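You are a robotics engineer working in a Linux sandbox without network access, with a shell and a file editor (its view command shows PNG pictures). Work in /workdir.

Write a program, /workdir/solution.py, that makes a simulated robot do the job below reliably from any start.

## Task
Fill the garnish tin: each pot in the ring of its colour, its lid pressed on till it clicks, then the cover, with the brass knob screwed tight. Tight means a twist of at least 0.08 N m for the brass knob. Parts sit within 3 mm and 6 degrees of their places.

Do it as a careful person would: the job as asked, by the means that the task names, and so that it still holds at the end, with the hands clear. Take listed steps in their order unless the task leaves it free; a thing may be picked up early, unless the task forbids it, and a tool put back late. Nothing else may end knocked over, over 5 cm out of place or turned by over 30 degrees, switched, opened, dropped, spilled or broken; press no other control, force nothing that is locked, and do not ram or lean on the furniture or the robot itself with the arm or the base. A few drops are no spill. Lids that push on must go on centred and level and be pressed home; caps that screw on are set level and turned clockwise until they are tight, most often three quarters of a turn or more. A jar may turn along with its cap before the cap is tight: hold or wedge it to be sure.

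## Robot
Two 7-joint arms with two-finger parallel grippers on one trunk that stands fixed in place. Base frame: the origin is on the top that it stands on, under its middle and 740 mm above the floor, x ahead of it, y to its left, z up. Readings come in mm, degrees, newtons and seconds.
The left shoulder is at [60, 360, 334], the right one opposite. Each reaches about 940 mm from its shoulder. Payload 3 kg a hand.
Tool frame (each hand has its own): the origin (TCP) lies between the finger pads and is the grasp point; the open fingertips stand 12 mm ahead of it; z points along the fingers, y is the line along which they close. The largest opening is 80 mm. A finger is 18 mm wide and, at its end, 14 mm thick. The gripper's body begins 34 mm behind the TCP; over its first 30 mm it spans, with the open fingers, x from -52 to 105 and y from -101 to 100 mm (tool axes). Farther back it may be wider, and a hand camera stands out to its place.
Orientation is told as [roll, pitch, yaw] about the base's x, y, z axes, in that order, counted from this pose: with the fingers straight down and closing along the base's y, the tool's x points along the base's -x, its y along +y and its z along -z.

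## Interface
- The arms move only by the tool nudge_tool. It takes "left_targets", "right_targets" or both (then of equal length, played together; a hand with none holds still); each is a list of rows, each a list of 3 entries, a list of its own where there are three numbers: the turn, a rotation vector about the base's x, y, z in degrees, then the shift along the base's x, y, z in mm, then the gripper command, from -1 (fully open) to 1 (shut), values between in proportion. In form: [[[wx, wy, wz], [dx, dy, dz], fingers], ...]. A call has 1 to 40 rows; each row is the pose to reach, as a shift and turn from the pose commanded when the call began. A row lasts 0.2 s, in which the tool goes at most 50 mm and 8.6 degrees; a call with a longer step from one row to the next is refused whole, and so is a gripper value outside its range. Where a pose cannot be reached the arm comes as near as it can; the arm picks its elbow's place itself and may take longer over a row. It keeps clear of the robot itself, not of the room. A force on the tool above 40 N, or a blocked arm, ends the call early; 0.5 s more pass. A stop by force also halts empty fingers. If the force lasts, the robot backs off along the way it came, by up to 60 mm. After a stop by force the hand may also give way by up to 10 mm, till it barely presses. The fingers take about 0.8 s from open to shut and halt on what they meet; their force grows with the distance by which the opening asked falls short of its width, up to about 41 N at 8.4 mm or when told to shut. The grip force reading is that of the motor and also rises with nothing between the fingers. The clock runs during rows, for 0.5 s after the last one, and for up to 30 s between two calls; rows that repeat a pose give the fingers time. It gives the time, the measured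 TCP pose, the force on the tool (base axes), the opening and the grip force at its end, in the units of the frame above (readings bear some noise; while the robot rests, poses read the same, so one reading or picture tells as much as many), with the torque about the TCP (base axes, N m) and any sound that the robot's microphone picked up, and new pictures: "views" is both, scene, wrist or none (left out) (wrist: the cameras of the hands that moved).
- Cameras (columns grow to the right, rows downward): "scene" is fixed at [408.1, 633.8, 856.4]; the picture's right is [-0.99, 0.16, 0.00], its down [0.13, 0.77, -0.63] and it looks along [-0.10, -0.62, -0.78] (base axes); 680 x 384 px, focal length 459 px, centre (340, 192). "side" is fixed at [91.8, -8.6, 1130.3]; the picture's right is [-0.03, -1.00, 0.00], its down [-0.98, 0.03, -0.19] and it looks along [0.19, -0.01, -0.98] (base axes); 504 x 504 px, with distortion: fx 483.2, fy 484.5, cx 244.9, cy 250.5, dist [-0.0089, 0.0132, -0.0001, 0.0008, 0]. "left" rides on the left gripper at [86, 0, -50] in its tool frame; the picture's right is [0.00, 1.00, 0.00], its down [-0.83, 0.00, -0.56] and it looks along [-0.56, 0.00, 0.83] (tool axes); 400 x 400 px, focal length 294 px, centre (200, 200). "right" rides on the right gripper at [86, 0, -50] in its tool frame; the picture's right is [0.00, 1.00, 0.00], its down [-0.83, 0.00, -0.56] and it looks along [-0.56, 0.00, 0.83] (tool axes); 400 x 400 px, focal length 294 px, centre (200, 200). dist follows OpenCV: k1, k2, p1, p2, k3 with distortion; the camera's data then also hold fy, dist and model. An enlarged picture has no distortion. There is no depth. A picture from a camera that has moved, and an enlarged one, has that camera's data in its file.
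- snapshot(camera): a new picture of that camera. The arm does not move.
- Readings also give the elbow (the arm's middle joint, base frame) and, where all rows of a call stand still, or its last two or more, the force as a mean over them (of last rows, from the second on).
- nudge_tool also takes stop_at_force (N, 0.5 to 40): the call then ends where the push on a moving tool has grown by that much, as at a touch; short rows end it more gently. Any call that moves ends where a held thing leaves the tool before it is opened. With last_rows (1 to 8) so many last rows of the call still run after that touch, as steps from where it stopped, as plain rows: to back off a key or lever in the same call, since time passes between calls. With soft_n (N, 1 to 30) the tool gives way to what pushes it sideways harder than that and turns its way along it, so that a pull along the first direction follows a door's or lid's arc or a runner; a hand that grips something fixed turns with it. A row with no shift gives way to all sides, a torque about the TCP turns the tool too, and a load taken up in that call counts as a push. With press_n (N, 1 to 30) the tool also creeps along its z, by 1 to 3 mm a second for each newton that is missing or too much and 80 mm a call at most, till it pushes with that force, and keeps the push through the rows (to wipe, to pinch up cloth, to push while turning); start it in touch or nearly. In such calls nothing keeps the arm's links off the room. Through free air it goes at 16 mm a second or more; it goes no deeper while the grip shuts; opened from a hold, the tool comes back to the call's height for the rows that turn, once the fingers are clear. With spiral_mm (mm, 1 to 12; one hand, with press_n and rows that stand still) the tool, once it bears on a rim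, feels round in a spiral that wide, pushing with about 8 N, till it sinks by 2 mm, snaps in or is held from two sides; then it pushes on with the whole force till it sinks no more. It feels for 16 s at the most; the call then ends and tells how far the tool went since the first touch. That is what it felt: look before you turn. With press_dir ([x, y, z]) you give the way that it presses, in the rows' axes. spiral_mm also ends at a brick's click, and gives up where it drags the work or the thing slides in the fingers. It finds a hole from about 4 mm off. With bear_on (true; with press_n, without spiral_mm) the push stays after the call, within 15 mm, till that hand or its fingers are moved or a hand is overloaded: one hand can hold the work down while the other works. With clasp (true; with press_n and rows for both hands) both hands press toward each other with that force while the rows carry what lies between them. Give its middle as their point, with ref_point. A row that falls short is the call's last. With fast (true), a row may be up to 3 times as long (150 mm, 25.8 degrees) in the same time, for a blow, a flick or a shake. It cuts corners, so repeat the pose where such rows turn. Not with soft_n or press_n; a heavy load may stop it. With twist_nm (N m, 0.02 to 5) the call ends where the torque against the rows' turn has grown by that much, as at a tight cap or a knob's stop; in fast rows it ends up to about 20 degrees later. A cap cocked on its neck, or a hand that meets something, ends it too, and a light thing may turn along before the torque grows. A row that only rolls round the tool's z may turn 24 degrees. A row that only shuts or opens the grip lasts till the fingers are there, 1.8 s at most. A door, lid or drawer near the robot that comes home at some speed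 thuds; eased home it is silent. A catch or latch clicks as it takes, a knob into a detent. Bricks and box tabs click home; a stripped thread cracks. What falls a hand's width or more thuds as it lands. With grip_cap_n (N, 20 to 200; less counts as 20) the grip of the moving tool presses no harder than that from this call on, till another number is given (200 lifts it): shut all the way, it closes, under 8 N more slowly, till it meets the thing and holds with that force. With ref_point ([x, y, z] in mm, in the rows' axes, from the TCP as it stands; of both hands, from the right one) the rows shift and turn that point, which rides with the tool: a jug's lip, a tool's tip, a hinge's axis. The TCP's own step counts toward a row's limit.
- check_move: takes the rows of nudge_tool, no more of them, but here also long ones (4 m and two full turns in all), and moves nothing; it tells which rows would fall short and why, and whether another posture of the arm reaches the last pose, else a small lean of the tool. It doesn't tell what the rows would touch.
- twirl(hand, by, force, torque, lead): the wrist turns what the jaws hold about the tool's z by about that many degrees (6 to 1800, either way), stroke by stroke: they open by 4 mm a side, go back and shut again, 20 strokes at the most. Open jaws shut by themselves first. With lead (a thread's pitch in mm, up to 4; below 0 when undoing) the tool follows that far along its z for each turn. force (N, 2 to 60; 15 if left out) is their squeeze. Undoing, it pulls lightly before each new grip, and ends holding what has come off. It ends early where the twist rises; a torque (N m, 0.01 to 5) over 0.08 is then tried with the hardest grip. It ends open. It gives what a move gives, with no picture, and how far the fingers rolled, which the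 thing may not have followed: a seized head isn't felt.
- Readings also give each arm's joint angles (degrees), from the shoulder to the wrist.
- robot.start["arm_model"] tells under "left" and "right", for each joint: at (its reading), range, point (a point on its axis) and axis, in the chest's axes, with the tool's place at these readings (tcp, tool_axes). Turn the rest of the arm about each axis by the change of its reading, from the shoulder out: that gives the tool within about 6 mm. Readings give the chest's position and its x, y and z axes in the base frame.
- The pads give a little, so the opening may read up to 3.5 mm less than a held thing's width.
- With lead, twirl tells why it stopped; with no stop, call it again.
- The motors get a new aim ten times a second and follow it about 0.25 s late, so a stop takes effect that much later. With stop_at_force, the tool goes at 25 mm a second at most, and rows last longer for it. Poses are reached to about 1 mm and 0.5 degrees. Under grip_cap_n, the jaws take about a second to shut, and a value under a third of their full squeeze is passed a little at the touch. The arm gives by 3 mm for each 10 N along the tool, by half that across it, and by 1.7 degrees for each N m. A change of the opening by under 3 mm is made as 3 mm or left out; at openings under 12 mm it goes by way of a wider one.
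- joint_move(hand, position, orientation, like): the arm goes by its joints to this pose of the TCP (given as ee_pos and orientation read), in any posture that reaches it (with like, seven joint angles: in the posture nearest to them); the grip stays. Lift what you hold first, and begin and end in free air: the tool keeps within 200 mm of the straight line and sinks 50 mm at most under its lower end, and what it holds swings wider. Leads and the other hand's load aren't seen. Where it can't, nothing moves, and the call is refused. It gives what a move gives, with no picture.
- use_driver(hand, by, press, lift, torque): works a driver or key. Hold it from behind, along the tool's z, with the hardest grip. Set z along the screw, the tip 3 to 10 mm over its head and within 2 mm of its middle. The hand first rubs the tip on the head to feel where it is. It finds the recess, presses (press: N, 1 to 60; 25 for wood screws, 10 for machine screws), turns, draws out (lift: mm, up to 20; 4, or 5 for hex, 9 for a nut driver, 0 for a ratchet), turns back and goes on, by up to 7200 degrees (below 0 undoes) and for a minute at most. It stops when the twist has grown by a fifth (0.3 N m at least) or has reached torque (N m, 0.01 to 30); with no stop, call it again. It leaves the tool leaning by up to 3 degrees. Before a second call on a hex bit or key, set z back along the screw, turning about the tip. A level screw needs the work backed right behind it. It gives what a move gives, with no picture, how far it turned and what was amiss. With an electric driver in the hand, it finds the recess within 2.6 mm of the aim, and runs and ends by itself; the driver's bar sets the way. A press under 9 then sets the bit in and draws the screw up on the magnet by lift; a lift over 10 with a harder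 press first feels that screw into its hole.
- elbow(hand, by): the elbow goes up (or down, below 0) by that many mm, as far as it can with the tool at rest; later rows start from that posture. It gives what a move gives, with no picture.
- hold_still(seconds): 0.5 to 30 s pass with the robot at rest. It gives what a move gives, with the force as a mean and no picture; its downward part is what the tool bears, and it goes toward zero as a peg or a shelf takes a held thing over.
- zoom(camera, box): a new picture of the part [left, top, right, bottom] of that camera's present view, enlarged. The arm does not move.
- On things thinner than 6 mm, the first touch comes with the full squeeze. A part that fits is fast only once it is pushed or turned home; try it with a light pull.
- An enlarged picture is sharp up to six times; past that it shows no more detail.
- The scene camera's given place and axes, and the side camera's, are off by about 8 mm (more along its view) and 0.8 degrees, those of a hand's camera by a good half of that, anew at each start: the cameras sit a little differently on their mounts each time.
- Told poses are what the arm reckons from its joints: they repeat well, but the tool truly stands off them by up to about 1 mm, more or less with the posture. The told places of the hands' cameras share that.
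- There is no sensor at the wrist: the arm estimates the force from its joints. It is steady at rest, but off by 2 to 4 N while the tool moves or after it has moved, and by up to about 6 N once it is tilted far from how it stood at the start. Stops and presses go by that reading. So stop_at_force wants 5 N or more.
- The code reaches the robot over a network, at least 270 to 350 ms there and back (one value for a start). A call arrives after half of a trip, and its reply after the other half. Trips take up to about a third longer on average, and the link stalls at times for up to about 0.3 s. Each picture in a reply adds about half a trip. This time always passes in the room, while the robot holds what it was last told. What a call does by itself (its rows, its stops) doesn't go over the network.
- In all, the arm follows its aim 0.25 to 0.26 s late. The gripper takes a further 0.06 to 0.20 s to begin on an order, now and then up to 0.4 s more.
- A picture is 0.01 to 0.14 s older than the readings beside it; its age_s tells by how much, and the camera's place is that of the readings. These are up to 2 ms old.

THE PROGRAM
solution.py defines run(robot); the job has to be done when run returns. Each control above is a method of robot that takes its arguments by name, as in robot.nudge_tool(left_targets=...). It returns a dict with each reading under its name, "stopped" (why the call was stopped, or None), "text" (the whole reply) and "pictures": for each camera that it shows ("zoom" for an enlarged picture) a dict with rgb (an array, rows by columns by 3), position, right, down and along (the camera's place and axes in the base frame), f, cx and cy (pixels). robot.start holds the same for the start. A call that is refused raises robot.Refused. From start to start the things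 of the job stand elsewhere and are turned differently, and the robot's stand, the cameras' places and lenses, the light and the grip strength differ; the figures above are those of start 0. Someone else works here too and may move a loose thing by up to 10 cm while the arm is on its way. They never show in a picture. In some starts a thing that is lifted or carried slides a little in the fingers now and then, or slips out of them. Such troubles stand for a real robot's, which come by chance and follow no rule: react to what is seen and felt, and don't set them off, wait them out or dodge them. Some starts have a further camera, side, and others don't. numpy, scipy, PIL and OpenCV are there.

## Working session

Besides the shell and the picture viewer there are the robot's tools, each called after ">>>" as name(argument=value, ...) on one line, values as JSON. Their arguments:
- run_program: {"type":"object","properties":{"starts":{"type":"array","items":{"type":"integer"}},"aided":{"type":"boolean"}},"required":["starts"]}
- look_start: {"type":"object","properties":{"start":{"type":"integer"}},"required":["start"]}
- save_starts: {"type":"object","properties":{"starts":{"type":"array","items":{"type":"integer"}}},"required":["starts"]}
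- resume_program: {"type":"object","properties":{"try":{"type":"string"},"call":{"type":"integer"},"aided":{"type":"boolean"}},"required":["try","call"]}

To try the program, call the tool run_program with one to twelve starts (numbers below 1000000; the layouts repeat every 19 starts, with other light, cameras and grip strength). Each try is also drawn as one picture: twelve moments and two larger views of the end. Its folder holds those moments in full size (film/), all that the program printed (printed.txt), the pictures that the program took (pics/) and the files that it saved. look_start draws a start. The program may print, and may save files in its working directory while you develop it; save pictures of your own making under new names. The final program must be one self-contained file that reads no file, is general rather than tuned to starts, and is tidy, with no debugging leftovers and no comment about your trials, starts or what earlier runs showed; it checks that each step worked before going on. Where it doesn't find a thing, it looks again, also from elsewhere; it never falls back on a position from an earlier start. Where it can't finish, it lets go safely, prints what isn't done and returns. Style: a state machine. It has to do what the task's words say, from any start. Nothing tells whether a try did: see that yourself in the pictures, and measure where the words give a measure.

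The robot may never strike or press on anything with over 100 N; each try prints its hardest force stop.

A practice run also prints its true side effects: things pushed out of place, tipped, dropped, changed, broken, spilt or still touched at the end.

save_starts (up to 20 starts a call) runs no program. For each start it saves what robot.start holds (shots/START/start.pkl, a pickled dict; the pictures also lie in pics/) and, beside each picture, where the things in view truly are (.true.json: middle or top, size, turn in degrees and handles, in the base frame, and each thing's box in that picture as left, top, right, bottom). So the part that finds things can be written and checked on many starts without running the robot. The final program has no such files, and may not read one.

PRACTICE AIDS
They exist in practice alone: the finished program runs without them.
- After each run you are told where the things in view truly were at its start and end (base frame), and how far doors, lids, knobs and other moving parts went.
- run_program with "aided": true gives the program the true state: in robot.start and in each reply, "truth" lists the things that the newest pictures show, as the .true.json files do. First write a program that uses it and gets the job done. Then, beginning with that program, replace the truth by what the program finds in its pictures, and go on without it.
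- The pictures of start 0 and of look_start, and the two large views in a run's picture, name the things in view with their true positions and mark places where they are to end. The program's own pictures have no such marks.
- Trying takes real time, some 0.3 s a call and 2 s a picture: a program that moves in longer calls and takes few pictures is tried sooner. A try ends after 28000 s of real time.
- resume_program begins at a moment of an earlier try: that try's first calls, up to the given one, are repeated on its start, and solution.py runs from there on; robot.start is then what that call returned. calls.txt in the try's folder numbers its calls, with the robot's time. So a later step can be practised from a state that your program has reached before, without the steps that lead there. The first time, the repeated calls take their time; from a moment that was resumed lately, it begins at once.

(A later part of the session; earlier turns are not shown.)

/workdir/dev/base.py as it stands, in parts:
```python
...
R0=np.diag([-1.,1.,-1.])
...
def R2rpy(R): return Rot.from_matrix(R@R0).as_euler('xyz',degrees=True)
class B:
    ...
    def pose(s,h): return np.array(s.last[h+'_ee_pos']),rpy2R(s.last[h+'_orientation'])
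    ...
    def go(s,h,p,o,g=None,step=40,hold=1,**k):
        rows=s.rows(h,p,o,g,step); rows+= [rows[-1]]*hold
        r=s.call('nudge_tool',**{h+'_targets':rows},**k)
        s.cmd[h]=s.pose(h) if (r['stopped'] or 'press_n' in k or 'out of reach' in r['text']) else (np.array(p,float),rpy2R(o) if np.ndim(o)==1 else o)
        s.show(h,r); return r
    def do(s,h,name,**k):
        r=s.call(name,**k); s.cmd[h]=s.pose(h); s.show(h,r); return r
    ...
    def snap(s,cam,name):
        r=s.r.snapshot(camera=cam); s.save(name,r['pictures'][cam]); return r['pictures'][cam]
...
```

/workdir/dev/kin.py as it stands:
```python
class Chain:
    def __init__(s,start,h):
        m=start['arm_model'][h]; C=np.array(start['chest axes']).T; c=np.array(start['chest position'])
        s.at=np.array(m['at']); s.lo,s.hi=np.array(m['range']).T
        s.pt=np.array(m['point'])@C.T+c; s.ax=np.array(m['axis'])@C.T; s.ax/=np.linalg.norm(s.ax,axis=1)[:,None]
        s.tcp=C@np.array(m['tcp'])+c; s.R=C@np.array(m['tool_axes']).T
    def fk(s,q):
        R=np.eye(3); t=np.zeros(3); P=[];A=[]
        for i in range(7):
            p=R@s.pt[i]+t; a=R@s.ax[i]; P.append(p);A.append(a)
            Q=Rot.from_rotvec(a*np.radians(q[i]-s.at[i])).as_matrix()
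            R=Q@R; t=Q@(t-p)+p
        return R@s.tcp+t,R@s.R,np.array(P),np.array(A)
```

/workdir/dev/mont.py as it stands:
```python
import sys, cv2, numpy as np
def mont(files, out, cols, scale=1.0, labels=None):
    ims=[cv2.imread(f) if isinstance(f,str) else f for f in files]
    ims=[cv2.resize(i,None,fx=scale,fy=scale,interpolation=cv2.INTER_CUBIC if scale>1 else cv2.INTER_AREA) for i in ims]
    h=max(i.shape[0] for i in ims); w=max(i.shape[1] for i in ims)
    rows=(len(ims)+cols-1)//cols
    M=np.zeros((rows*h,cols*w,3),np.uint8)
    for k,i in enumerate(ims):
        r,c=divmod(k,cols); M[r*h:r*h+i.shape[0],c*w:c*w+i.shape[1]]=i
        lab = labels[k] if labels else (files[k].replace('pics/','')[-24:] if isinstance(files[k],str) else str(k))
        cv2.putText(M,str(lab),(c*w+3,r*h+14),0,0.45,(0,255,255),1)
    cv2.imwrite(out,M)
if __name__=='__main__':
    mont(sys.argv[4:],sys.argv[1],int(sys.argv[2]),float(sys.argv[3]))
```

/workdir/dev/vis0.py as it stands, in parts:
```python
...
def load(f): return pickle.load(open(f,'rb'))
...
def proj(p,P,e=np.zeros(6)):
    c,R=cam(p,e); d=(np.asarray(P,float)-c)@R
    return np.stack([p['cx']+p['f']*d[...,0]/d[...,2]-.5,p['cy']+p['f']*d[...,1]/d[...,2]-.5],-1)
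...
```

View /workdir/view/a.png

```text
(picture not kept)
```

```bash
cd /workdir/dev; cat > t3.py <<'E'
from vis0 import *
from mont import mont
eR=np.load('e_right0.npy')[:6]; eL=np.load('e_left0.npy')[:6]
def draw(p,e,c,circs,s=5,half=65):
    u0=proj(p,[c[0],c[1],circs[len(circs)//2][0]],e); o=(u0-half).astype(int); o=np.clip(o,0,400-2*half)
    im=cv2.resize((255*(p['rgb'][o[1]:o[1]+2*half,o[0]:o[0]+2*half]/255.)**.6).astype(np.uint8)[...,::-1],None,fx=s,fy=s,interpolation=cv2.INTER_CUBIC)
    a=np.linspace(0,2*np.pi,48)
    for z,r in circs:
        uv=proj(p,np.stack([c[0]+r*np.cos(a),c[1]+r*np.sin(a),z+0*a],-1),e)-o
        for u in uv: cv2.circle(im,(int((u[0]+.5)*s),int((u[1]+.5)*s)),1,(0,0,255),-1)
    return im
D='../runs/005_start0/'
out=[]
for n,c,z in [('kn4',[369.9,-24.4],84.3),('kn5',[370.3,-23.6],81.6),('tw0',[370.3,-24],79),('tw1',[370.8,-24],77),('tw2',[370,-23],74),('kn6',[370,-23.3],74)]:
    out.append(draw(load(D+n+'.pkl'),eR,c,[(73.3,11),(z,10),(z+12,15),(z+23,15)]))
mont(out,'../view/a.png',3,1)
E
python3 t3.py
```

```text
(no output)
```

View /workdir/view/a.png

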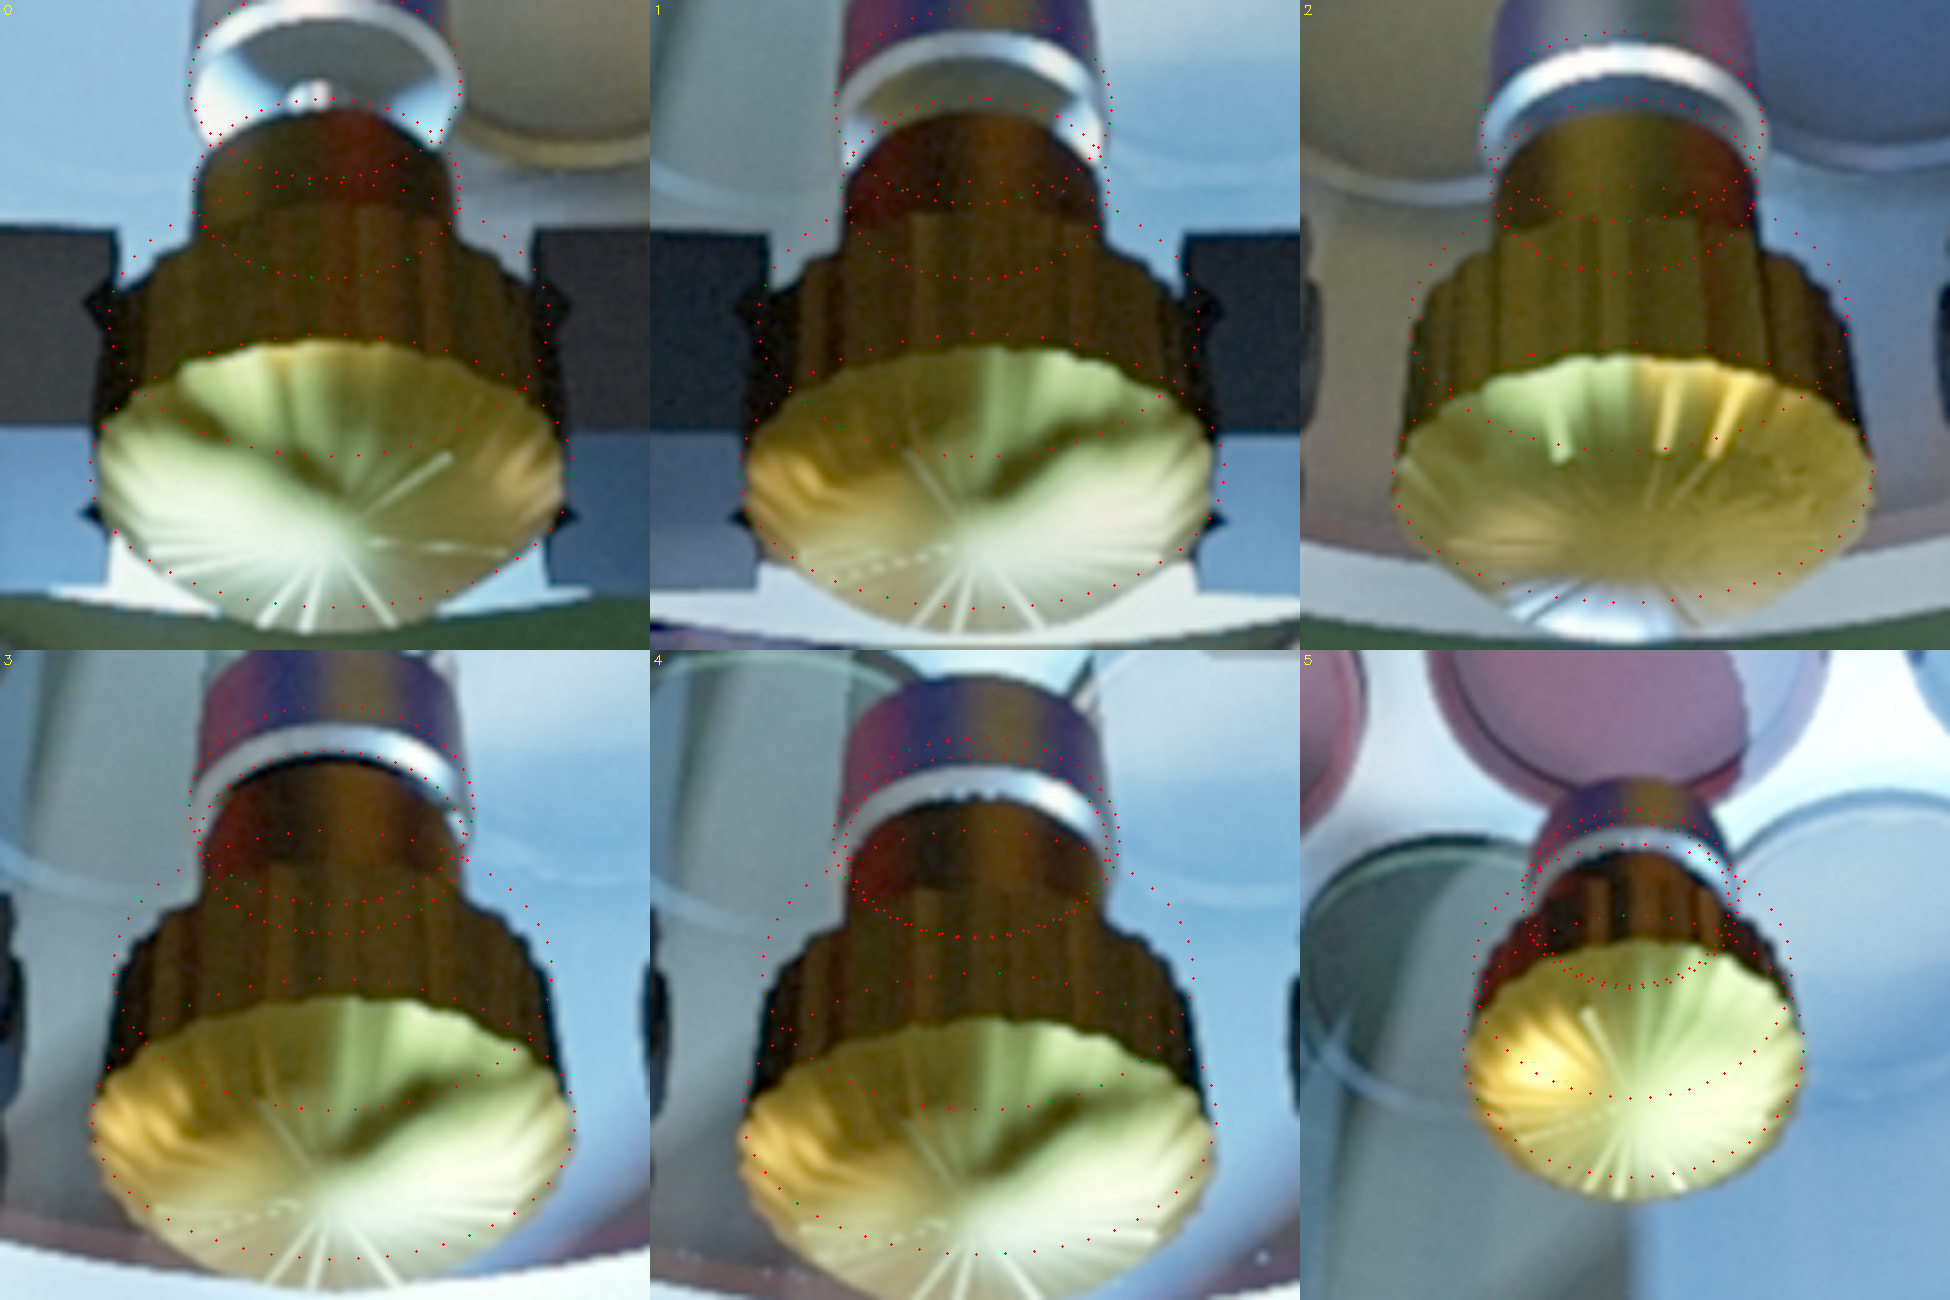

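```bash
cd /workdir; tail -12 runs/005_start0/calls.txt; cat dev/base.py dev/kin.py > solution.py; cat >> solution.py <<'E'
def run(robot):
    b=B(robot); h='right'
    def tr(n): print([ (t['name'],t['centre'],t['yaw'],t['tilt'],t['foot_top_z']) for t in b.last.get('truth',[]) if n in t['name']])
    T=np.array([370,-23.5,0])
    b.go(h,T+[0,0,95.5],[0,0,30],g=-0.2,hold=2)
    b.go(h,T+[0,0,95.5],[0,0,90],g=-0.2,hold=2)
    b.go(h,T+[0,0,95.5],[0,0,90],g=1,hold=6,grip_cap_n=200); tr('tin')
    b.go(h,b.pose(h)[0],[0,0,90],hold=10,press_n=20,bear_on=True); tr('tin')
    for tw in (0.1,0.15,0.2,0.3,0.4,0.6,0.8,1.0,1.5):
        print('twist',tw)
        rows=[[[0,0,-1.5*i],[0,0,0],1] for i in range(1,21)]
        b.do(h,'nudge_tool',right_targets=rows,press_n=20,twist_nm=tw,bear_on=True); tr('tin')
        b.do(h,'hold_still',seconds=1)
E
```

```text
36 62.0 s nudge_tool
37 64.7 s nudge_tool
38 65.0 s snapshot
39 124.7 s twirl
40 125.0 s snapshot
41 168.0 s twirl
42 168.3 s snapshot
43 219.6 s twirl
44 219.9 s snapshot
45 221.5 s nudge_tool
46 221.9 s snapshot
47 222.3 s zoom
```

>>> resume_program(try="005_start0", call=43, aided=true)

```text
start 0: the program ran to its end; ended at 276 s after 22 calls; force stops 0; side effects: gt knob is still touched; picture: runs/006_start0/film.png
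truly, at the start (base frame, mm): garnish tin middle [370.0, -24.0, 30.0], turned -84.0 degrees; candied fruit pot middle [200.0, -331.0, 18.0], turned 74.0 degrees; pistachio pot middle [180.0, -202.0, 18.0], turned -16.0 degrees; coconut pot middle [593.0, -320.0, 18.0], turned 115.0 degrees; raisin pot middle [426.0, -200.0, 18.0], turned -10.0 degrees; cashew pot middle [399.0, -459.0, 18.0], turned 53.0 degrees; almond pot middle [291.0, -342.0, 18.0], turned 64.0 degrees; rose petal pot middle [71.0, -230.0, 18.0], turned -11.0 degrees; tin cover middle [416.0, 239.0, 18.0], turned -91.0 degrees; pot lid middle [222.0, 328.0, 10.0], turned -170.0 degrees; pot lid middle [256.0, 141.0, 10.0], turned -117.0 degrees; pot lid middle [97.0, 184.0, 10.0], turned 48.0 degrees; pot lid middle [197.0, 36.0, 10.0], turned -116.0 degrees; pot lid middle [149.0, -71.0, 10.0], turned -149.0 degrees; pot lid middle [327.0, -190.0, 10.0], turned 84.0 degrees; pot lid middle [245.0, -426.0, 10.0], turned -108.0 degrees
truly, at the end (base frame, mm): garnish tin middle [375.0, -17.0, 30.0], turned -90.0 degrees; candied fruit pot middle [200.0, -331.0, 18.0], turned 74.0 degrees; pistachio pot middle [180.0, -202.0, 18.0], turned -16.0 degrees; coconut pot middle [593.0, -320.0, 18.0], turned 115.0 degrees; raisin pot middle [426.0, -200.0, 18.0], turned -10.0 degrees; cashew pot middle [399.0, -459.0, 18.0], turned 53.0 degrees; almond pot middle [291.0, -342.0, 18.0], turned 64.0 degrees; rose petal pot middle [71.0, -230.0, 18.0], turned -11.0 degrees; tin cover middle [375.0, -16.0, 68.0], turned 83.0 degrees; pot lid middle [222.0, 328.0, 10.0], turned -170.0 degrees; pot lid middle [256.0, 141.0, 10.0], turned -117.0 degrees; pot lid middle [97.0, 184.0, 10.0], turned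 48.0 degrees; pot lid middle [197.0, 36.0, 10.0], turned -116.0 degrees; pot lid middle [149.0, -71.0, 10.0], turned -149.0 degrees; pot lid middle [327.0, -190.0, 10.0], turned 84.0 degrees; pot lid middle [245.0, -426.0, 10.0], turned -108.0 degrees
2 40.7 q [22.0, 13.5, 22.9, 145.4, -16.0, 21.6, -17.8] stopped in row 3 (right hand): the torque grew by the amount asked; the commanded pose is now the measured one []
[('garnish tin', [371.0, -23.0, 30.0], -85.0, 0, [0.0, 60.0]), ('tin cover', [372.0, -23.0, 68.0], 151.0, 0, [50.0, 86.0])]
right t 249.1 [371.7, -22.1, 94.5] [-1.2, -0.7, 77.1] F [0.5, -0.7, 1.6] M [0.1, 0.06, 0.12] op 28.2 41.2 q [22.0, 13.5, 22.9, 145.4, -16.1, 21.6, -17.8] None []
twist 0.6
right t 251.5 [373.1, -20.5, 94.3] [-1.3, -1.1, 73.0] F [0.0, -0.6, 1.2] M [0.07, 0.11, 0.08] op 28.2 41.0 q [22.9, 13.7, 22.1, 145.3, -15.9, 21.1, -13.9] stopped in row 4 (right hand): the torque grew by the amount asked; the commanded pose is now the measured one []
[('garnish tin', [372.0, -21.0, 30.0], -86.0, 0, [0.0, 60.0]), ('tin cover', [373.0, -21.0, 68.0], 148.0, 0, [50.0, 86.0])]
right t 253.3 [373.1, -20.5, 94.3] [-1.3, -1.1, 73.0] F [0.5, -1.2, 0.7] M [0.08, 0.09, 0.07] op 28.2 41.1 q [22.9, 13.7, 22.1, 145.3, -15.9, 21.2, -13.9] None []
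twist 0.8
right t 258.6 [374.0, -18.1, 94.3] [-0.9, -1.6, 54.9] F [0.0, 0.6, 0.5] M [0.15, -0.01, 0.0] op 28.5 40.8 q [26.6, 13.6, 18.8, 145.0, -14.0, 21.0, 3.0] stopped in row 14 (right hand): the torque grew by the amount asked; the commanded pose is now the measured one []
[('garnish tin', [373.0, -19.0, 30.0], -88.0, 0, [0.0, 60.0]), ('tin cover', [374.0, -19.0, 68.0], 131.0, 0, [50.0, 86.0])]
right t 260.5 [374.1, -18.1, 94.3] [-0.9, -1.6, 54.9] F [-0.7, 0.7, 0.6] M [0.15, -0.02, 0.0] op 28.5 40.9 q [26.6, 13.6, 18.8, 144.9, -14.0, 21.0, 3.0] None []
twist 1.0
right t 267.7 [376.5, -15.2, 94.3] [-0.5, -2.1, 26.2] F [-1.1, -1.0, 21.6] M [0.1, 0.29, 0.91] op 28.5 41.2 q [33.0, 13.6, 13.0, 144.4, -11.8, 20.9, 30.3] None []
[('garnish tin', [375.0, -17.0, 30.0], -89.0, 0, [0.0, 60.0]), ('tin cover', [376.0, -16.0, 68.0], 105.0, 0, [50.0, 86.0])]
right t 269.5 [376.5, -15.2, 94.3] [-0.5, -2.1, 26.1] F [-0.7, -0.4, 19.5] M [0.12, 0.24, 0.89] op 28.5 41.3 q [33.0, 13.6, 13.0, 144.4, -11.8, 20.9, 30.5] None []
twist 1.5
right t 274.3 [375.7, -15.9, 94.1] [-0.2, -2.0, -3.9] F [0.0, -3.1, 20.0] M [0.25, 0.35, 0.63] op 28.8 40.8 q [39.3, 13.4, 7.4, 144.2, -9.1, 21.7, 58.8] None []
[('garnish tin', [375.0, -17.0, 30.0], -90.0, 0, [0.0, 60.0]), ('tin cover', [375.0, -16.0, 68.0], 83.0, 0, [50.0, 86.0])]
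right t 276.1 [375.8, -15.9, 94.1] [-0.2, -2.0, -4.0] F [-0.1, -3.0, 20.1] M [0.22, 0.34, 0.58] op 28.8 40.9 q [39.3, 13.3, 7.4, 144.2, -9.1, 21.7, 58.9] None []
```

```bash
cd /workdir; cat runs/006*/printed.txt | cut -c1-420
```

```text
right t 223.2 [370.3, -23.8, 95.4] [-0.3, 0.0, 30.1] F [0.3, -0.6, 0.7] M [0.24, -0.03, 0.06] op 48.6 0.2 q [29.5, 12.7, 16.3, 145.2, -10.0, 23.0, 24.6] None []
right t 226.1 [369.9, -23.7, 95.7] [-0.5, 0.0, 90.2] F [0.6, -0.2, -0.7] M [0.13, 0.05, 0.06] op 48.6 0.1 q [19.2, 13.5, 25.8, 145.3, -16.1, 23.0, -31.1] None []
right t 228.5 [369.9, -23.7, 95.7] [-0.5, 0.0, 90.1] F [0.9, -0.3, -0.5] M [0.14, 0.05, 0.07] op 28.2 40.9 q [19.2, 13.5, 25.8, 145.3, -16.1, 23.0, -31.0] None []
[('garnish tin', [370.0, -24.0, 30.0], -84.0, 0, [0.0, 60.0]), ('tin cover', [370.0, -23.0, 68.0], 150.0, 0, [50.0, 86.0])]
right t 231.6 [370.0, -23.6, 95.6] [-0.6, 0.0, 90.1] F [-4.0, -2.9, 18.5] M [0.08, 0.11, 0.03] op 28.2 41.3 q [19.2, 13.5, 25.7, 145.3, -16.3, 22.8, -30.8] None []
[('garnish tin', [370.0, -24.0, 30.0], -84.0, 0, [0.0, 60.0]), ('tin cover', [370.0, -23.0, 68.0], 150.0, 0, [50.0, 86.0])]
twist 0.1
right t 232.8 [370.0, -23.7, 95.5] [-0.6, -0.2, 89.2] F [-0.5, -0.5, 0.3] M [0.13, 0.04, 0.09] op 28.2 40.4 q [19.2, 13.5, 25.6, 145.4, -16.0, 22.6, -30.1] stopped in row 3 (right hand): the torque grew by the amount asked; the commanded pose is now the measured one []
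[('garnish tin', [370.0, -24.0, 30.0], -84.0, 0, [0.0, 60.0]), ('tin cover', [370.0, -24.0, 68.0], 151.0, 0, [50.0, 86.0])]
right t 234.6 [370.0, -23.7, 95.5] [-0.6, -0.2, 89.2] F [-0.4, -0.8, -0.7] M [0.14, 0.05, 0.07] op 28.2 41.3 q [19.2, 13.5, 25.6, 145.4, -16.0, 22.6, -30.1] None []
twist 0.15
right t 236.1 [370.3, -22.8, 95.4] [-0.7, -0.3, 86.6] F [-0.8, -0.6, 0.9] M [0.12, 0.07, 0.15] op 28.2 41.0 q [19.9, 13.5, 25.1, 145.4, -16.0, 22.4, -27.5] stopped in row 3 (right hand): the torque grew by the amount asked; the commanded pose is now the measured one []
[('garnish tin', [370.0, -24.0, 30.0], -84.0, 0, [0.0, 60.0]), ('tin cover', [370.0, -23.0, 68.0], 151.0, 0, [50.0, 86.0])]
right t 237.9 [370.4, -22.8, 95.4] [-0.7, -0.3, 86.6] F [-0.2, 0.5, -1.4] M [0.13, 0.04, 0.15] op 28.2 41.4 q [19.8, 13.5, 25.1, 145.4, -16.0, 22.4, -27.5] None []
twist 0.2
right t 240.8 [370.8, -22.8, 95.1] [-1.0, -0.4, 79.5] F [0.2, 0.1, 0.5] M [0.14, -0.01, 0.04] op 28.2 40.5 q [21.5, 13.4, 23.5, 145.5, -15.8, 22.0, -20.4] stopped in row 7 (right hand): the torque grew by the amount asked; the commanded pose is now the measured one []
[('garnish tin', [370.0, -24.0, 30.0], -84.0, 0, [0.0, 60.0]), ('tin cover', [371.0, -23.0, 68.0], 152.0, 0, [50.0, 86.0])]
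right t 242.7 [370.8, -22.6, 95.1] [-1.0, -0.4, 79.5] F [0.6, -0.5, 0.6] M [0.12, -0.01, 0.01] op 28.2 40.3 q [21.5, 13.4, 23.5, 145.5, -15.8, 22.0, -20.4] None []
twist 0.3
right t 243.9 [370.7, -22.1, 94.8] [-1.2, -0.6, 79.3] F [0.3, 0.3, 2.0] M [0.06, -0.07, 0.13] op 28.2 41.1 q [21.7, 13.5, 23.4, 145.5, -16.2, 21.8, -19.9] stopped in row 2 (right hand): the torque grew by the amount asked; the commanded pose is now the measured one []
[('garnish tin', [371.0, -23.0, 30.0], -85.0, 0, [0.0, 60.0]), ('tin cover', [371.0, -23.0, 68.0], 153.0, 0, [50.0, 86.0])]
right t 245.8 [370.8, -22.2, 94.8] [-1.2, -0.5, 79.3] F [-0.9, 0.3, 2.2] M [0.06, -0.07, 0.12] op 28.2 41.0 q [21.7, 13.5, 23.4, 145.5, -16.2, 21.8, -19.9] None []
twist 0.4
right t 247.3 [371.7, -22.1, 94.5] [-1.2, -0.7, 77.0] F [0.1, -0.1, 2.1] M [0.05, 0.06, 0.12] op 28.2 40.7 q [22.0, 13.5, 22.9, 145.4, -16.0, 21.6, -17.8] stopped in row 3 (right hand): the torque grew by the amount asked; the commanded pose is now the measured one []
[('garnish tin', [371.0, -23.0, 30.0], -85.0, 0, [0.0, 60.0]), ('tin cover', [372.0, -23.0, 68.0], 151.0, 0, [50.0, 86.0])]
right t 249.1 [371.7, -22.1, 94.5] [-1.2, -0.7, 77.1] F [0.5, -0.7, 1.6] M [0.1, 0.06, 0.12] op 28.2 41.2 q [22.0, 13.5, 22.9, 145.4, -16.1, 21.6, -17.8] None []
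twist 0.6
right t 251.5 [373.1, -20.5, 94.3] [-1.3, -1.1, 73.0] F [0.0, -0.6, 1.2] M [0.07, 0.11, 0.08] op 28.2 41.0 q [22.9, 13.7, 22.1, 145.3, -15.9, 21.1, -13.9] stopped in row 4 (right hand): the torque grew by the amount asked; the commanded pose is now the measured one []
[('garnish tin', [372.0, -21.0, 30.0], -86.0, 0, [0.0, 60.0]), ('tin cover', [373.0, -21.0, 68.0], 148.0, 0, [50.0, 86.0])]
right t 253.3 [373.1, -20.5, 94.3] [-1.3, -1.1, 73.0] F [0.5, -1.2, 0.7] M [0.08, 0.09, 0.07] op 28.2 41.1 q [22.9, 13.7, 22.1, 145.3, -15.9, 21.2, -13.9] None []
twist 0.8
right t 258.6 [374.0, -18.1, 94.3] [-0.9, -1.6, 54.9] F [0.0, 0.6, 0.5] M [0.15, -0.01, 0.0] op 28.5 40.8 q [26.6, 13.6, 18.8, 145.0, -14.0, 21.0, 3.0] stopped in row 14 (right hand): the torque grew by the amount asked; the commanded pose is now the measured one []
[('garnish tin', [373.0, -19.0, 30.0], -88.0, 0, [0.0, 60.0]), ('tin cover', [374.0, -19.0, 68.0], 131.0, 0, [50.0, 86.0])]
right t 260.5 [374.1, -18.1, 94.3] [-0.9, -1.6, 54.9] F [-0.7, 0.7, 0.6] M [0.15, -0.02, 0.0] op 28.5 40.9 q [26.6, 13.6, 18.8, 144.9, -14.0, 21.0, 3.0] None []
twist 1.0
right t 267.7 [376.5, -15.2, 94.3] [-0.5, -2.1, 26.2] F [-1.1, -1.0, 21.6] M [0.1, 0.29, 0.91] op 28.5 41.2 q [33.0, 13.6, 13.0, 144.4, -11.8, 20.9, 30.3] None []
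[('garnish tin', [375.0, -17.0, 30.0], -89.0, 0, [0.0, 60.0]), ('tin cover', [376.0, -16.0, 68.0], 105.0, 0, [50.0, 86.0])]
right t 269.5 [376.5, -15.2, 94.3] [-0.5, -2.1, 26.1] F [-0.7, -0.4, 19.5] M [0.12, 0.24, 0.89] op 28.5 41.3 q [33.0, 13.6, 13.0, 144.4, -11.8, 20.9, 30.5] None []
twist 1.5
right t 274.3 [375.7, -15.9, 94.1] [-0.2, -2.0, -3.9] F [0.0, -3.1, 20.0] M [0.25, 0.35, 0.63] op 28.8 40.8 q [39.3, 13.4, 7.4, 144.2, -9.1, 21.7, 58.8] None []
[('garnish tin', [375.0, -17.0, 30.0], -90.0, 0, [0.0, 60.0]), ('tin cover', [375.0, -16.0, 68.0], 83.0, 0, [50.0, 86.0])]
right t 276.1 [375.8, -15.9, 94.1] [-0.2, -2.0, -4.0] F [-0.1, -3.0, 20.1] M [0.22, 0.34, 0.58] op 28.8 40.9 q [39.3, 13.3, 7.4, 144.2, -9.1, 21.7, 58.9] None []
```

```bash
cd /workdir; cat > dev/kin.py <<'E'
def rot_z(a):
    c,s=np.cos(a),np.sin(a); o=np.zeros_like(c)
    return np.stack([c,-s,o,s,c,o,o,o,o+1],-1).reshape(np.shape(a)+(3,3))
def rot_y(a):
    c,s=np.cos(a),np.sin(a); o=np.zeros_like(c)
    return np.stack([c,o,s,o,o+1,o,-s,o,c],-1).reshape(np.shape(a)+(3,3))
UP=np.array([82.5,0,316]); FO=np.array([-82.5,0,384]); WR=np.array([-88.,0,207])
LO=np.array([-164,-99,-164,6,-164,-33,-209.]); HI=np.array([164,99,164,174,164,179,119.])
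def SG(h): return np.array([1,1,1,1,1,1,1.]) if h=='right' else np.array([-1,1,-1,1,-1,1,-1.])
def SH(h): return np.array([60,-360. if h=='right' else 360.,334])
def frames(h,q):
    a=np.radians(q*SG(h)); Rs=[]; R=np.eye(3)
    for i in range(7):
        R=R@(rot_y if i%2 else rot_z)(a[...,i]); Rs.append(R)
    S=SH(h)+0*a[...,:3]; E=S+Rs[2]@UP; W=E+Rs[3]@FO; T=W+Rs[5]@WR
    return Rs,[S,S,E,E,W,W,T]
def ik(h,p,R,step=2.):
    sg=SG(h); a7=np.radians(np.arange(LO[6],HI[6],step))*sg[6]
    R6=R@rot_z(-a7); v=p-R6@WR-SH(h)
    l1,l2=np.linalg.norm(UP),np.linalg.norm(FO)
    with np.errstate(invalid='ignore'):
        a4=np.arccos(((v*v).sum(1)-l1*l1-l2*l2)/(2*l1*l2))+np.arctan2(UP[0],UP[2])-np.arctan2(FO[0],FO[2])
        v4=rot_y(-a4)@UP+FO; v6=np.einsum('nji,nj->ni',R6,v)
        half=np.arccos(v4[:,2]/np.hypot(v6[:,0],v6[:,2]))
    out=[]
    for k in (1,-1):
        a6=np.arctan2(-v6[:,0],v6[:,2])+k*half
        u=np.einsum('nij,nj->ni',rot_y(a6),v6)
        a5=np.arctan2(0,v4[:,0])-np.arctan2(u[:,1],u[:,0])
        R3=R6@rot_y(-a6)@rot_z(-a5)@rot_y(-a4)
        for m in (1,-1):
            a2=m*np.arccos(np.clip(R3[:,2,2],-1,1)); a1=np.arctan2(m*R3[:,1,2],m*R3[:,0,2]); a3=np.arctan2(m*R3[:,2,1],-m*R3[:,2,0])
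            out.append(np.stack([a1,a2,a3,a4,a5,a6,a7],1))
    q=np.degrees(np.concatenate(out))*sg; q[:,:6]=(q[:,:6]+180)%360-180
    return q[((q>LO)&(q<HI)).all(1)]
E
cat dev/base.py dev/kin.py > solution.py; cat >> solution.py <<'E'
import time
def tl(yaw,tilt=0):
    return rot_z(np.radians(yaw))@rot_y(np.radians(tilt))@R0
def run(robot):
    b=B(robot)
    def jm(h,q):
        Rs,P=frames(h,np.array(q,float)); t=time.time()
        try: r=b.do(h,'joint_move',hand=h,position=P[6].tolist(),orientation=R2rpy(Rs[6]).tolist(),like=list(map(float,q)))
        except robot.Refused as e: print('refused',e)
        print('   wanted',np.round(q,1),P[6].round(1),round(time.time()-t,2))
    def chk(h,path):
        p0,Ra=b.cmd[h]; rows=[]
        for p,R in path:
            rows.append([Rot.from_matrix(R@Ra.T).as_rotvec(degrees=True).tolist(),(np.array(p)-p0).tolist(),-1])
        t=time.time(); r=robot.check_move(**{h+'_targets':rows}); return r['text'].replace(h+' hand would fall short: ','').replace(' (1 is at the shoulder)','')+' %.1f'%(time.time()-t)
    jm('left',[-50,-10,0,130,0,60,-50])
    jm('right',[10,-10,0,150,0,40,10])
    jm('right',[-10,-10,20,150,5,40,10])
    jm('right',[30,-15,-40,150,-10,40,10])
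    jm('right',[0,-15,0,155,0,40,0])
    for xy in [(109,-476),(183,-394),(200,-331),(219,-433),(291,-342)]:
        for yaw in range(-180,180,45):
            print(xy,yaw,chk('right',[((*xy,110),tl(yaw)),((*xy,30),tl(yaw))]))
    for xy,yaw in [((200,-331),180),((219,-433),150),((109,-476),120)]:
        Q=ik('right',np.array([*xy,110.]),tl(yaw)); m=np.minimum(Q-LO,HI-Q).min(1); print(len(Q))
        for q in Q[np.argsort(-m)[[0,6]]]:
            jm('right',q); print(chk('right',[((*xy,30),tl(yaw))]))
        b.snap('scene','s%d'%xy[0])
        jm('right',[0,-15,0,155,0,40,0])
    jm('right',[-60,-10,0,130,0,60,-60])
    jm('left',[30,-10,10,140,0,50,40])
    for xy in [(71,-230),(1,-215),(12,-178),(43,-146),(95,-28),(200,-331),(183,-394)]:
        for yaw in range(-180,180,45):
            print(xy,yaw,chk('left',[((300,-100,130),tl(yaw/2)),((*xy,110),tl(yaw)),((*xy,30),tl(yaw))]))
E
```

```text
(no output)
```

>>> run_program(starts=[0])

```text
start 0: the program crashed; ended at 31 s after 57 calls; force stops 0; side effects: none; picture: runs/007_start0/film.png
truly, at the start (base frame, mm): garnish tin middle [370.0, -24.0, 30.0], turned -84.0 degrees; candied fruit pot middle [200.0, -331.0, 18.0], turned 74.0 degrees; pistachio pot middle [180.0, -202.0, 18.0], turned -16.0 degrees; coconut pot middle [593.0, -320.0, 18.0], turned 115.0 degrees; raisin pot middle [426.0, -200.0, 18.0], turned -10.0 degrees; cashew pot middle [399.0, -459.0, 18.0], turned 53.0 degrees; almond pot middle [291.0, -342.0, 18.0], turned 64.0 degrees; rose petal pot middle [71.0, -230.0, 18.0], turned -11.0 degrees; tin cover middle [416.0, 239.0, 18.0], turned -91.0 degrees; pot lid middle [222.0, 328.0, 10.0], turned -170.0 degrees; pot lid middle [256.0, 141.0, 10.0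], turned -117.0 degrees; pot lid middle [97.0, 184.0, 10.0], turned 48.0 degrees; pot lid middle [197.0, 36.0, 10.0], turned -116.0 degrees; pot lid middle [149.0, -71.0, 10.0], turned -149.0 degrees; pot lid middle [327.0, -190.0, 10.0], turned 84.0 degrees; pot lid middle [245.0, -426.0, 10.0], turned -108.0 degrees
truly, at the end (base frame, mm): garnish tin middle [370.0, -24.0, 30.0], turned -84.0 degrees; candied fruit pot middle [200.0, -331.0, 18.0], turned 74.0 degrees; pistachio pot middle [180.0, -202.0, 18.0], turned -16.0 degrees; coconut pot middle [593.0, -320.0, 18.0], turned 115.0 degrees; raisin pot middle [426.0, -200.0, 18.0], turned -10.0 degrees; cashew pot middle [399.0, -459.0, 18.0], turned 53.0 degrees; almond pot middle [291.0, -342.0, 18.0], turned 64.0 degrees; rose petal pot middle [71.0, -230.0, 18.0], turned -11.0 degrees; tin cover middle [416.0, 239.0, 18.0], turned -91.0 degrees; pot lid middle [222.0, 328.0, 10.0], turned -170.0 degrees; pot lid middle [256.0, 141.0, 10.0], turned -117.0 degrees; pot lid middle [97.0, 184.0, 10.0], turned 48.0 degrees; pot lid middle [197.0, 36.0, 10.0], turned -116.0 degrees; pot lid middle [149.0, -71.0, 10.0], turned -149.0 degrees; pot lid middle [327.0, -190.0, 10.0], turned 84.0 degrees; pot lid middle [245.0, -426.0, 10.0], turned -108.0 degrees
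egrees; another posture of the arm reaches the last pose) 0.2
(291, -342) 90 row 1, 2 (row 1: the arm would meet the robot's body; short by 38.0 mm and 18.0 degrees; another posture of the arm reaches the last pose) 0.3
(291, -342) 135 row 1, 2 (row 1: the arm would meet the robot's body; short by 39.0 mm and 27.0 degrees; another posture of the arm reaches the last pose) 0.3
48
refused it found no way there; nothing moved
   wanted [-126.9   10.6  148.   171.7  161.8  -18.2   39. ] [ 200. -331.  110.] 0.16
row 1 (row 1: the arm would meet the robot's body; short by 149.0 mm and 85.0 degrees; no clear posture reaches the last pose from here; it does with the tool turned by [0.0, 15.0, 0.0] degrees about the base axes) 0.3
refused it found no way there; nothing moved
   wanted [ -33.5  -11.2   34.6  172.  -159.5  -18.3  -19. ] [ 200. -331.  110.] 0.17
row 1 (row 1: the arm would meet the robot's body; short by 149.0 mm and 85.0 degrees; no clear posture reaches the last pose from here; it does with the tool turned by [0.0, 15.0, 0.0] degrees about the base axes) 0.3
right t 28.4 [455.6, -360.2, 212.9] [0.1, -0.2, -0.2] F [1.4, 0.2, 0.9] M [0.14, 0.04, 0.0] op 80.1 0.0 q [-0.2, -15.2, 0.2, 155.1, 0.2, 39.9, 0.0] None []
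   wanted [  0 -15   0 155   0  40   0] [ 455.9 -360.   212.5] 0.44
112
refused it found no way there; nothing moved
   wanted [  87.6    9.1 -122.1  166.7 -156.6  -19.7  -27. ] [ 219. -433.  110.] 0.14
row 1 (row 1: the arm would meet the robot's body; short by 123.0 mm and 60.0 degrees; another posture of the arm reaches the last pose) 0.3
refused it found no way there; nothing moved
   wanted [ 45.4 -10.  -59.3 167.  154.1 -20.   41. ] [ 219. -433.  110.] 0.14
row 1 (row 1: the arm would meet the robot's body; short by 123.0 mm and 60.0 degrees; another posture of the arm reaches the last pose) 0.3
right t 31.2 [455.6, -360.2, 212.9] [0.1, -0.2, -0.2] F [1.3, 0.4, 1.1] M [0.12, 0.03, 0.0] op 80.1 0.0 q [-0.2, -15.2, 0.2, 155.1, 0.2, 39.9, 0.0] None []
   wanted [  0 -15   0 155   0  40   0] [ 455.9 -360.   212.5] 0.43
0
Traceback (most recent call last):
  File "solution.py", line 102, in run
    for q in Q[np.argsort(-m)[[0,6]]]:
               ~~~~~~~~~~~~~~^^^^^^^
IndexError: index 0 is out of bounds for axis 0 with size 0
```

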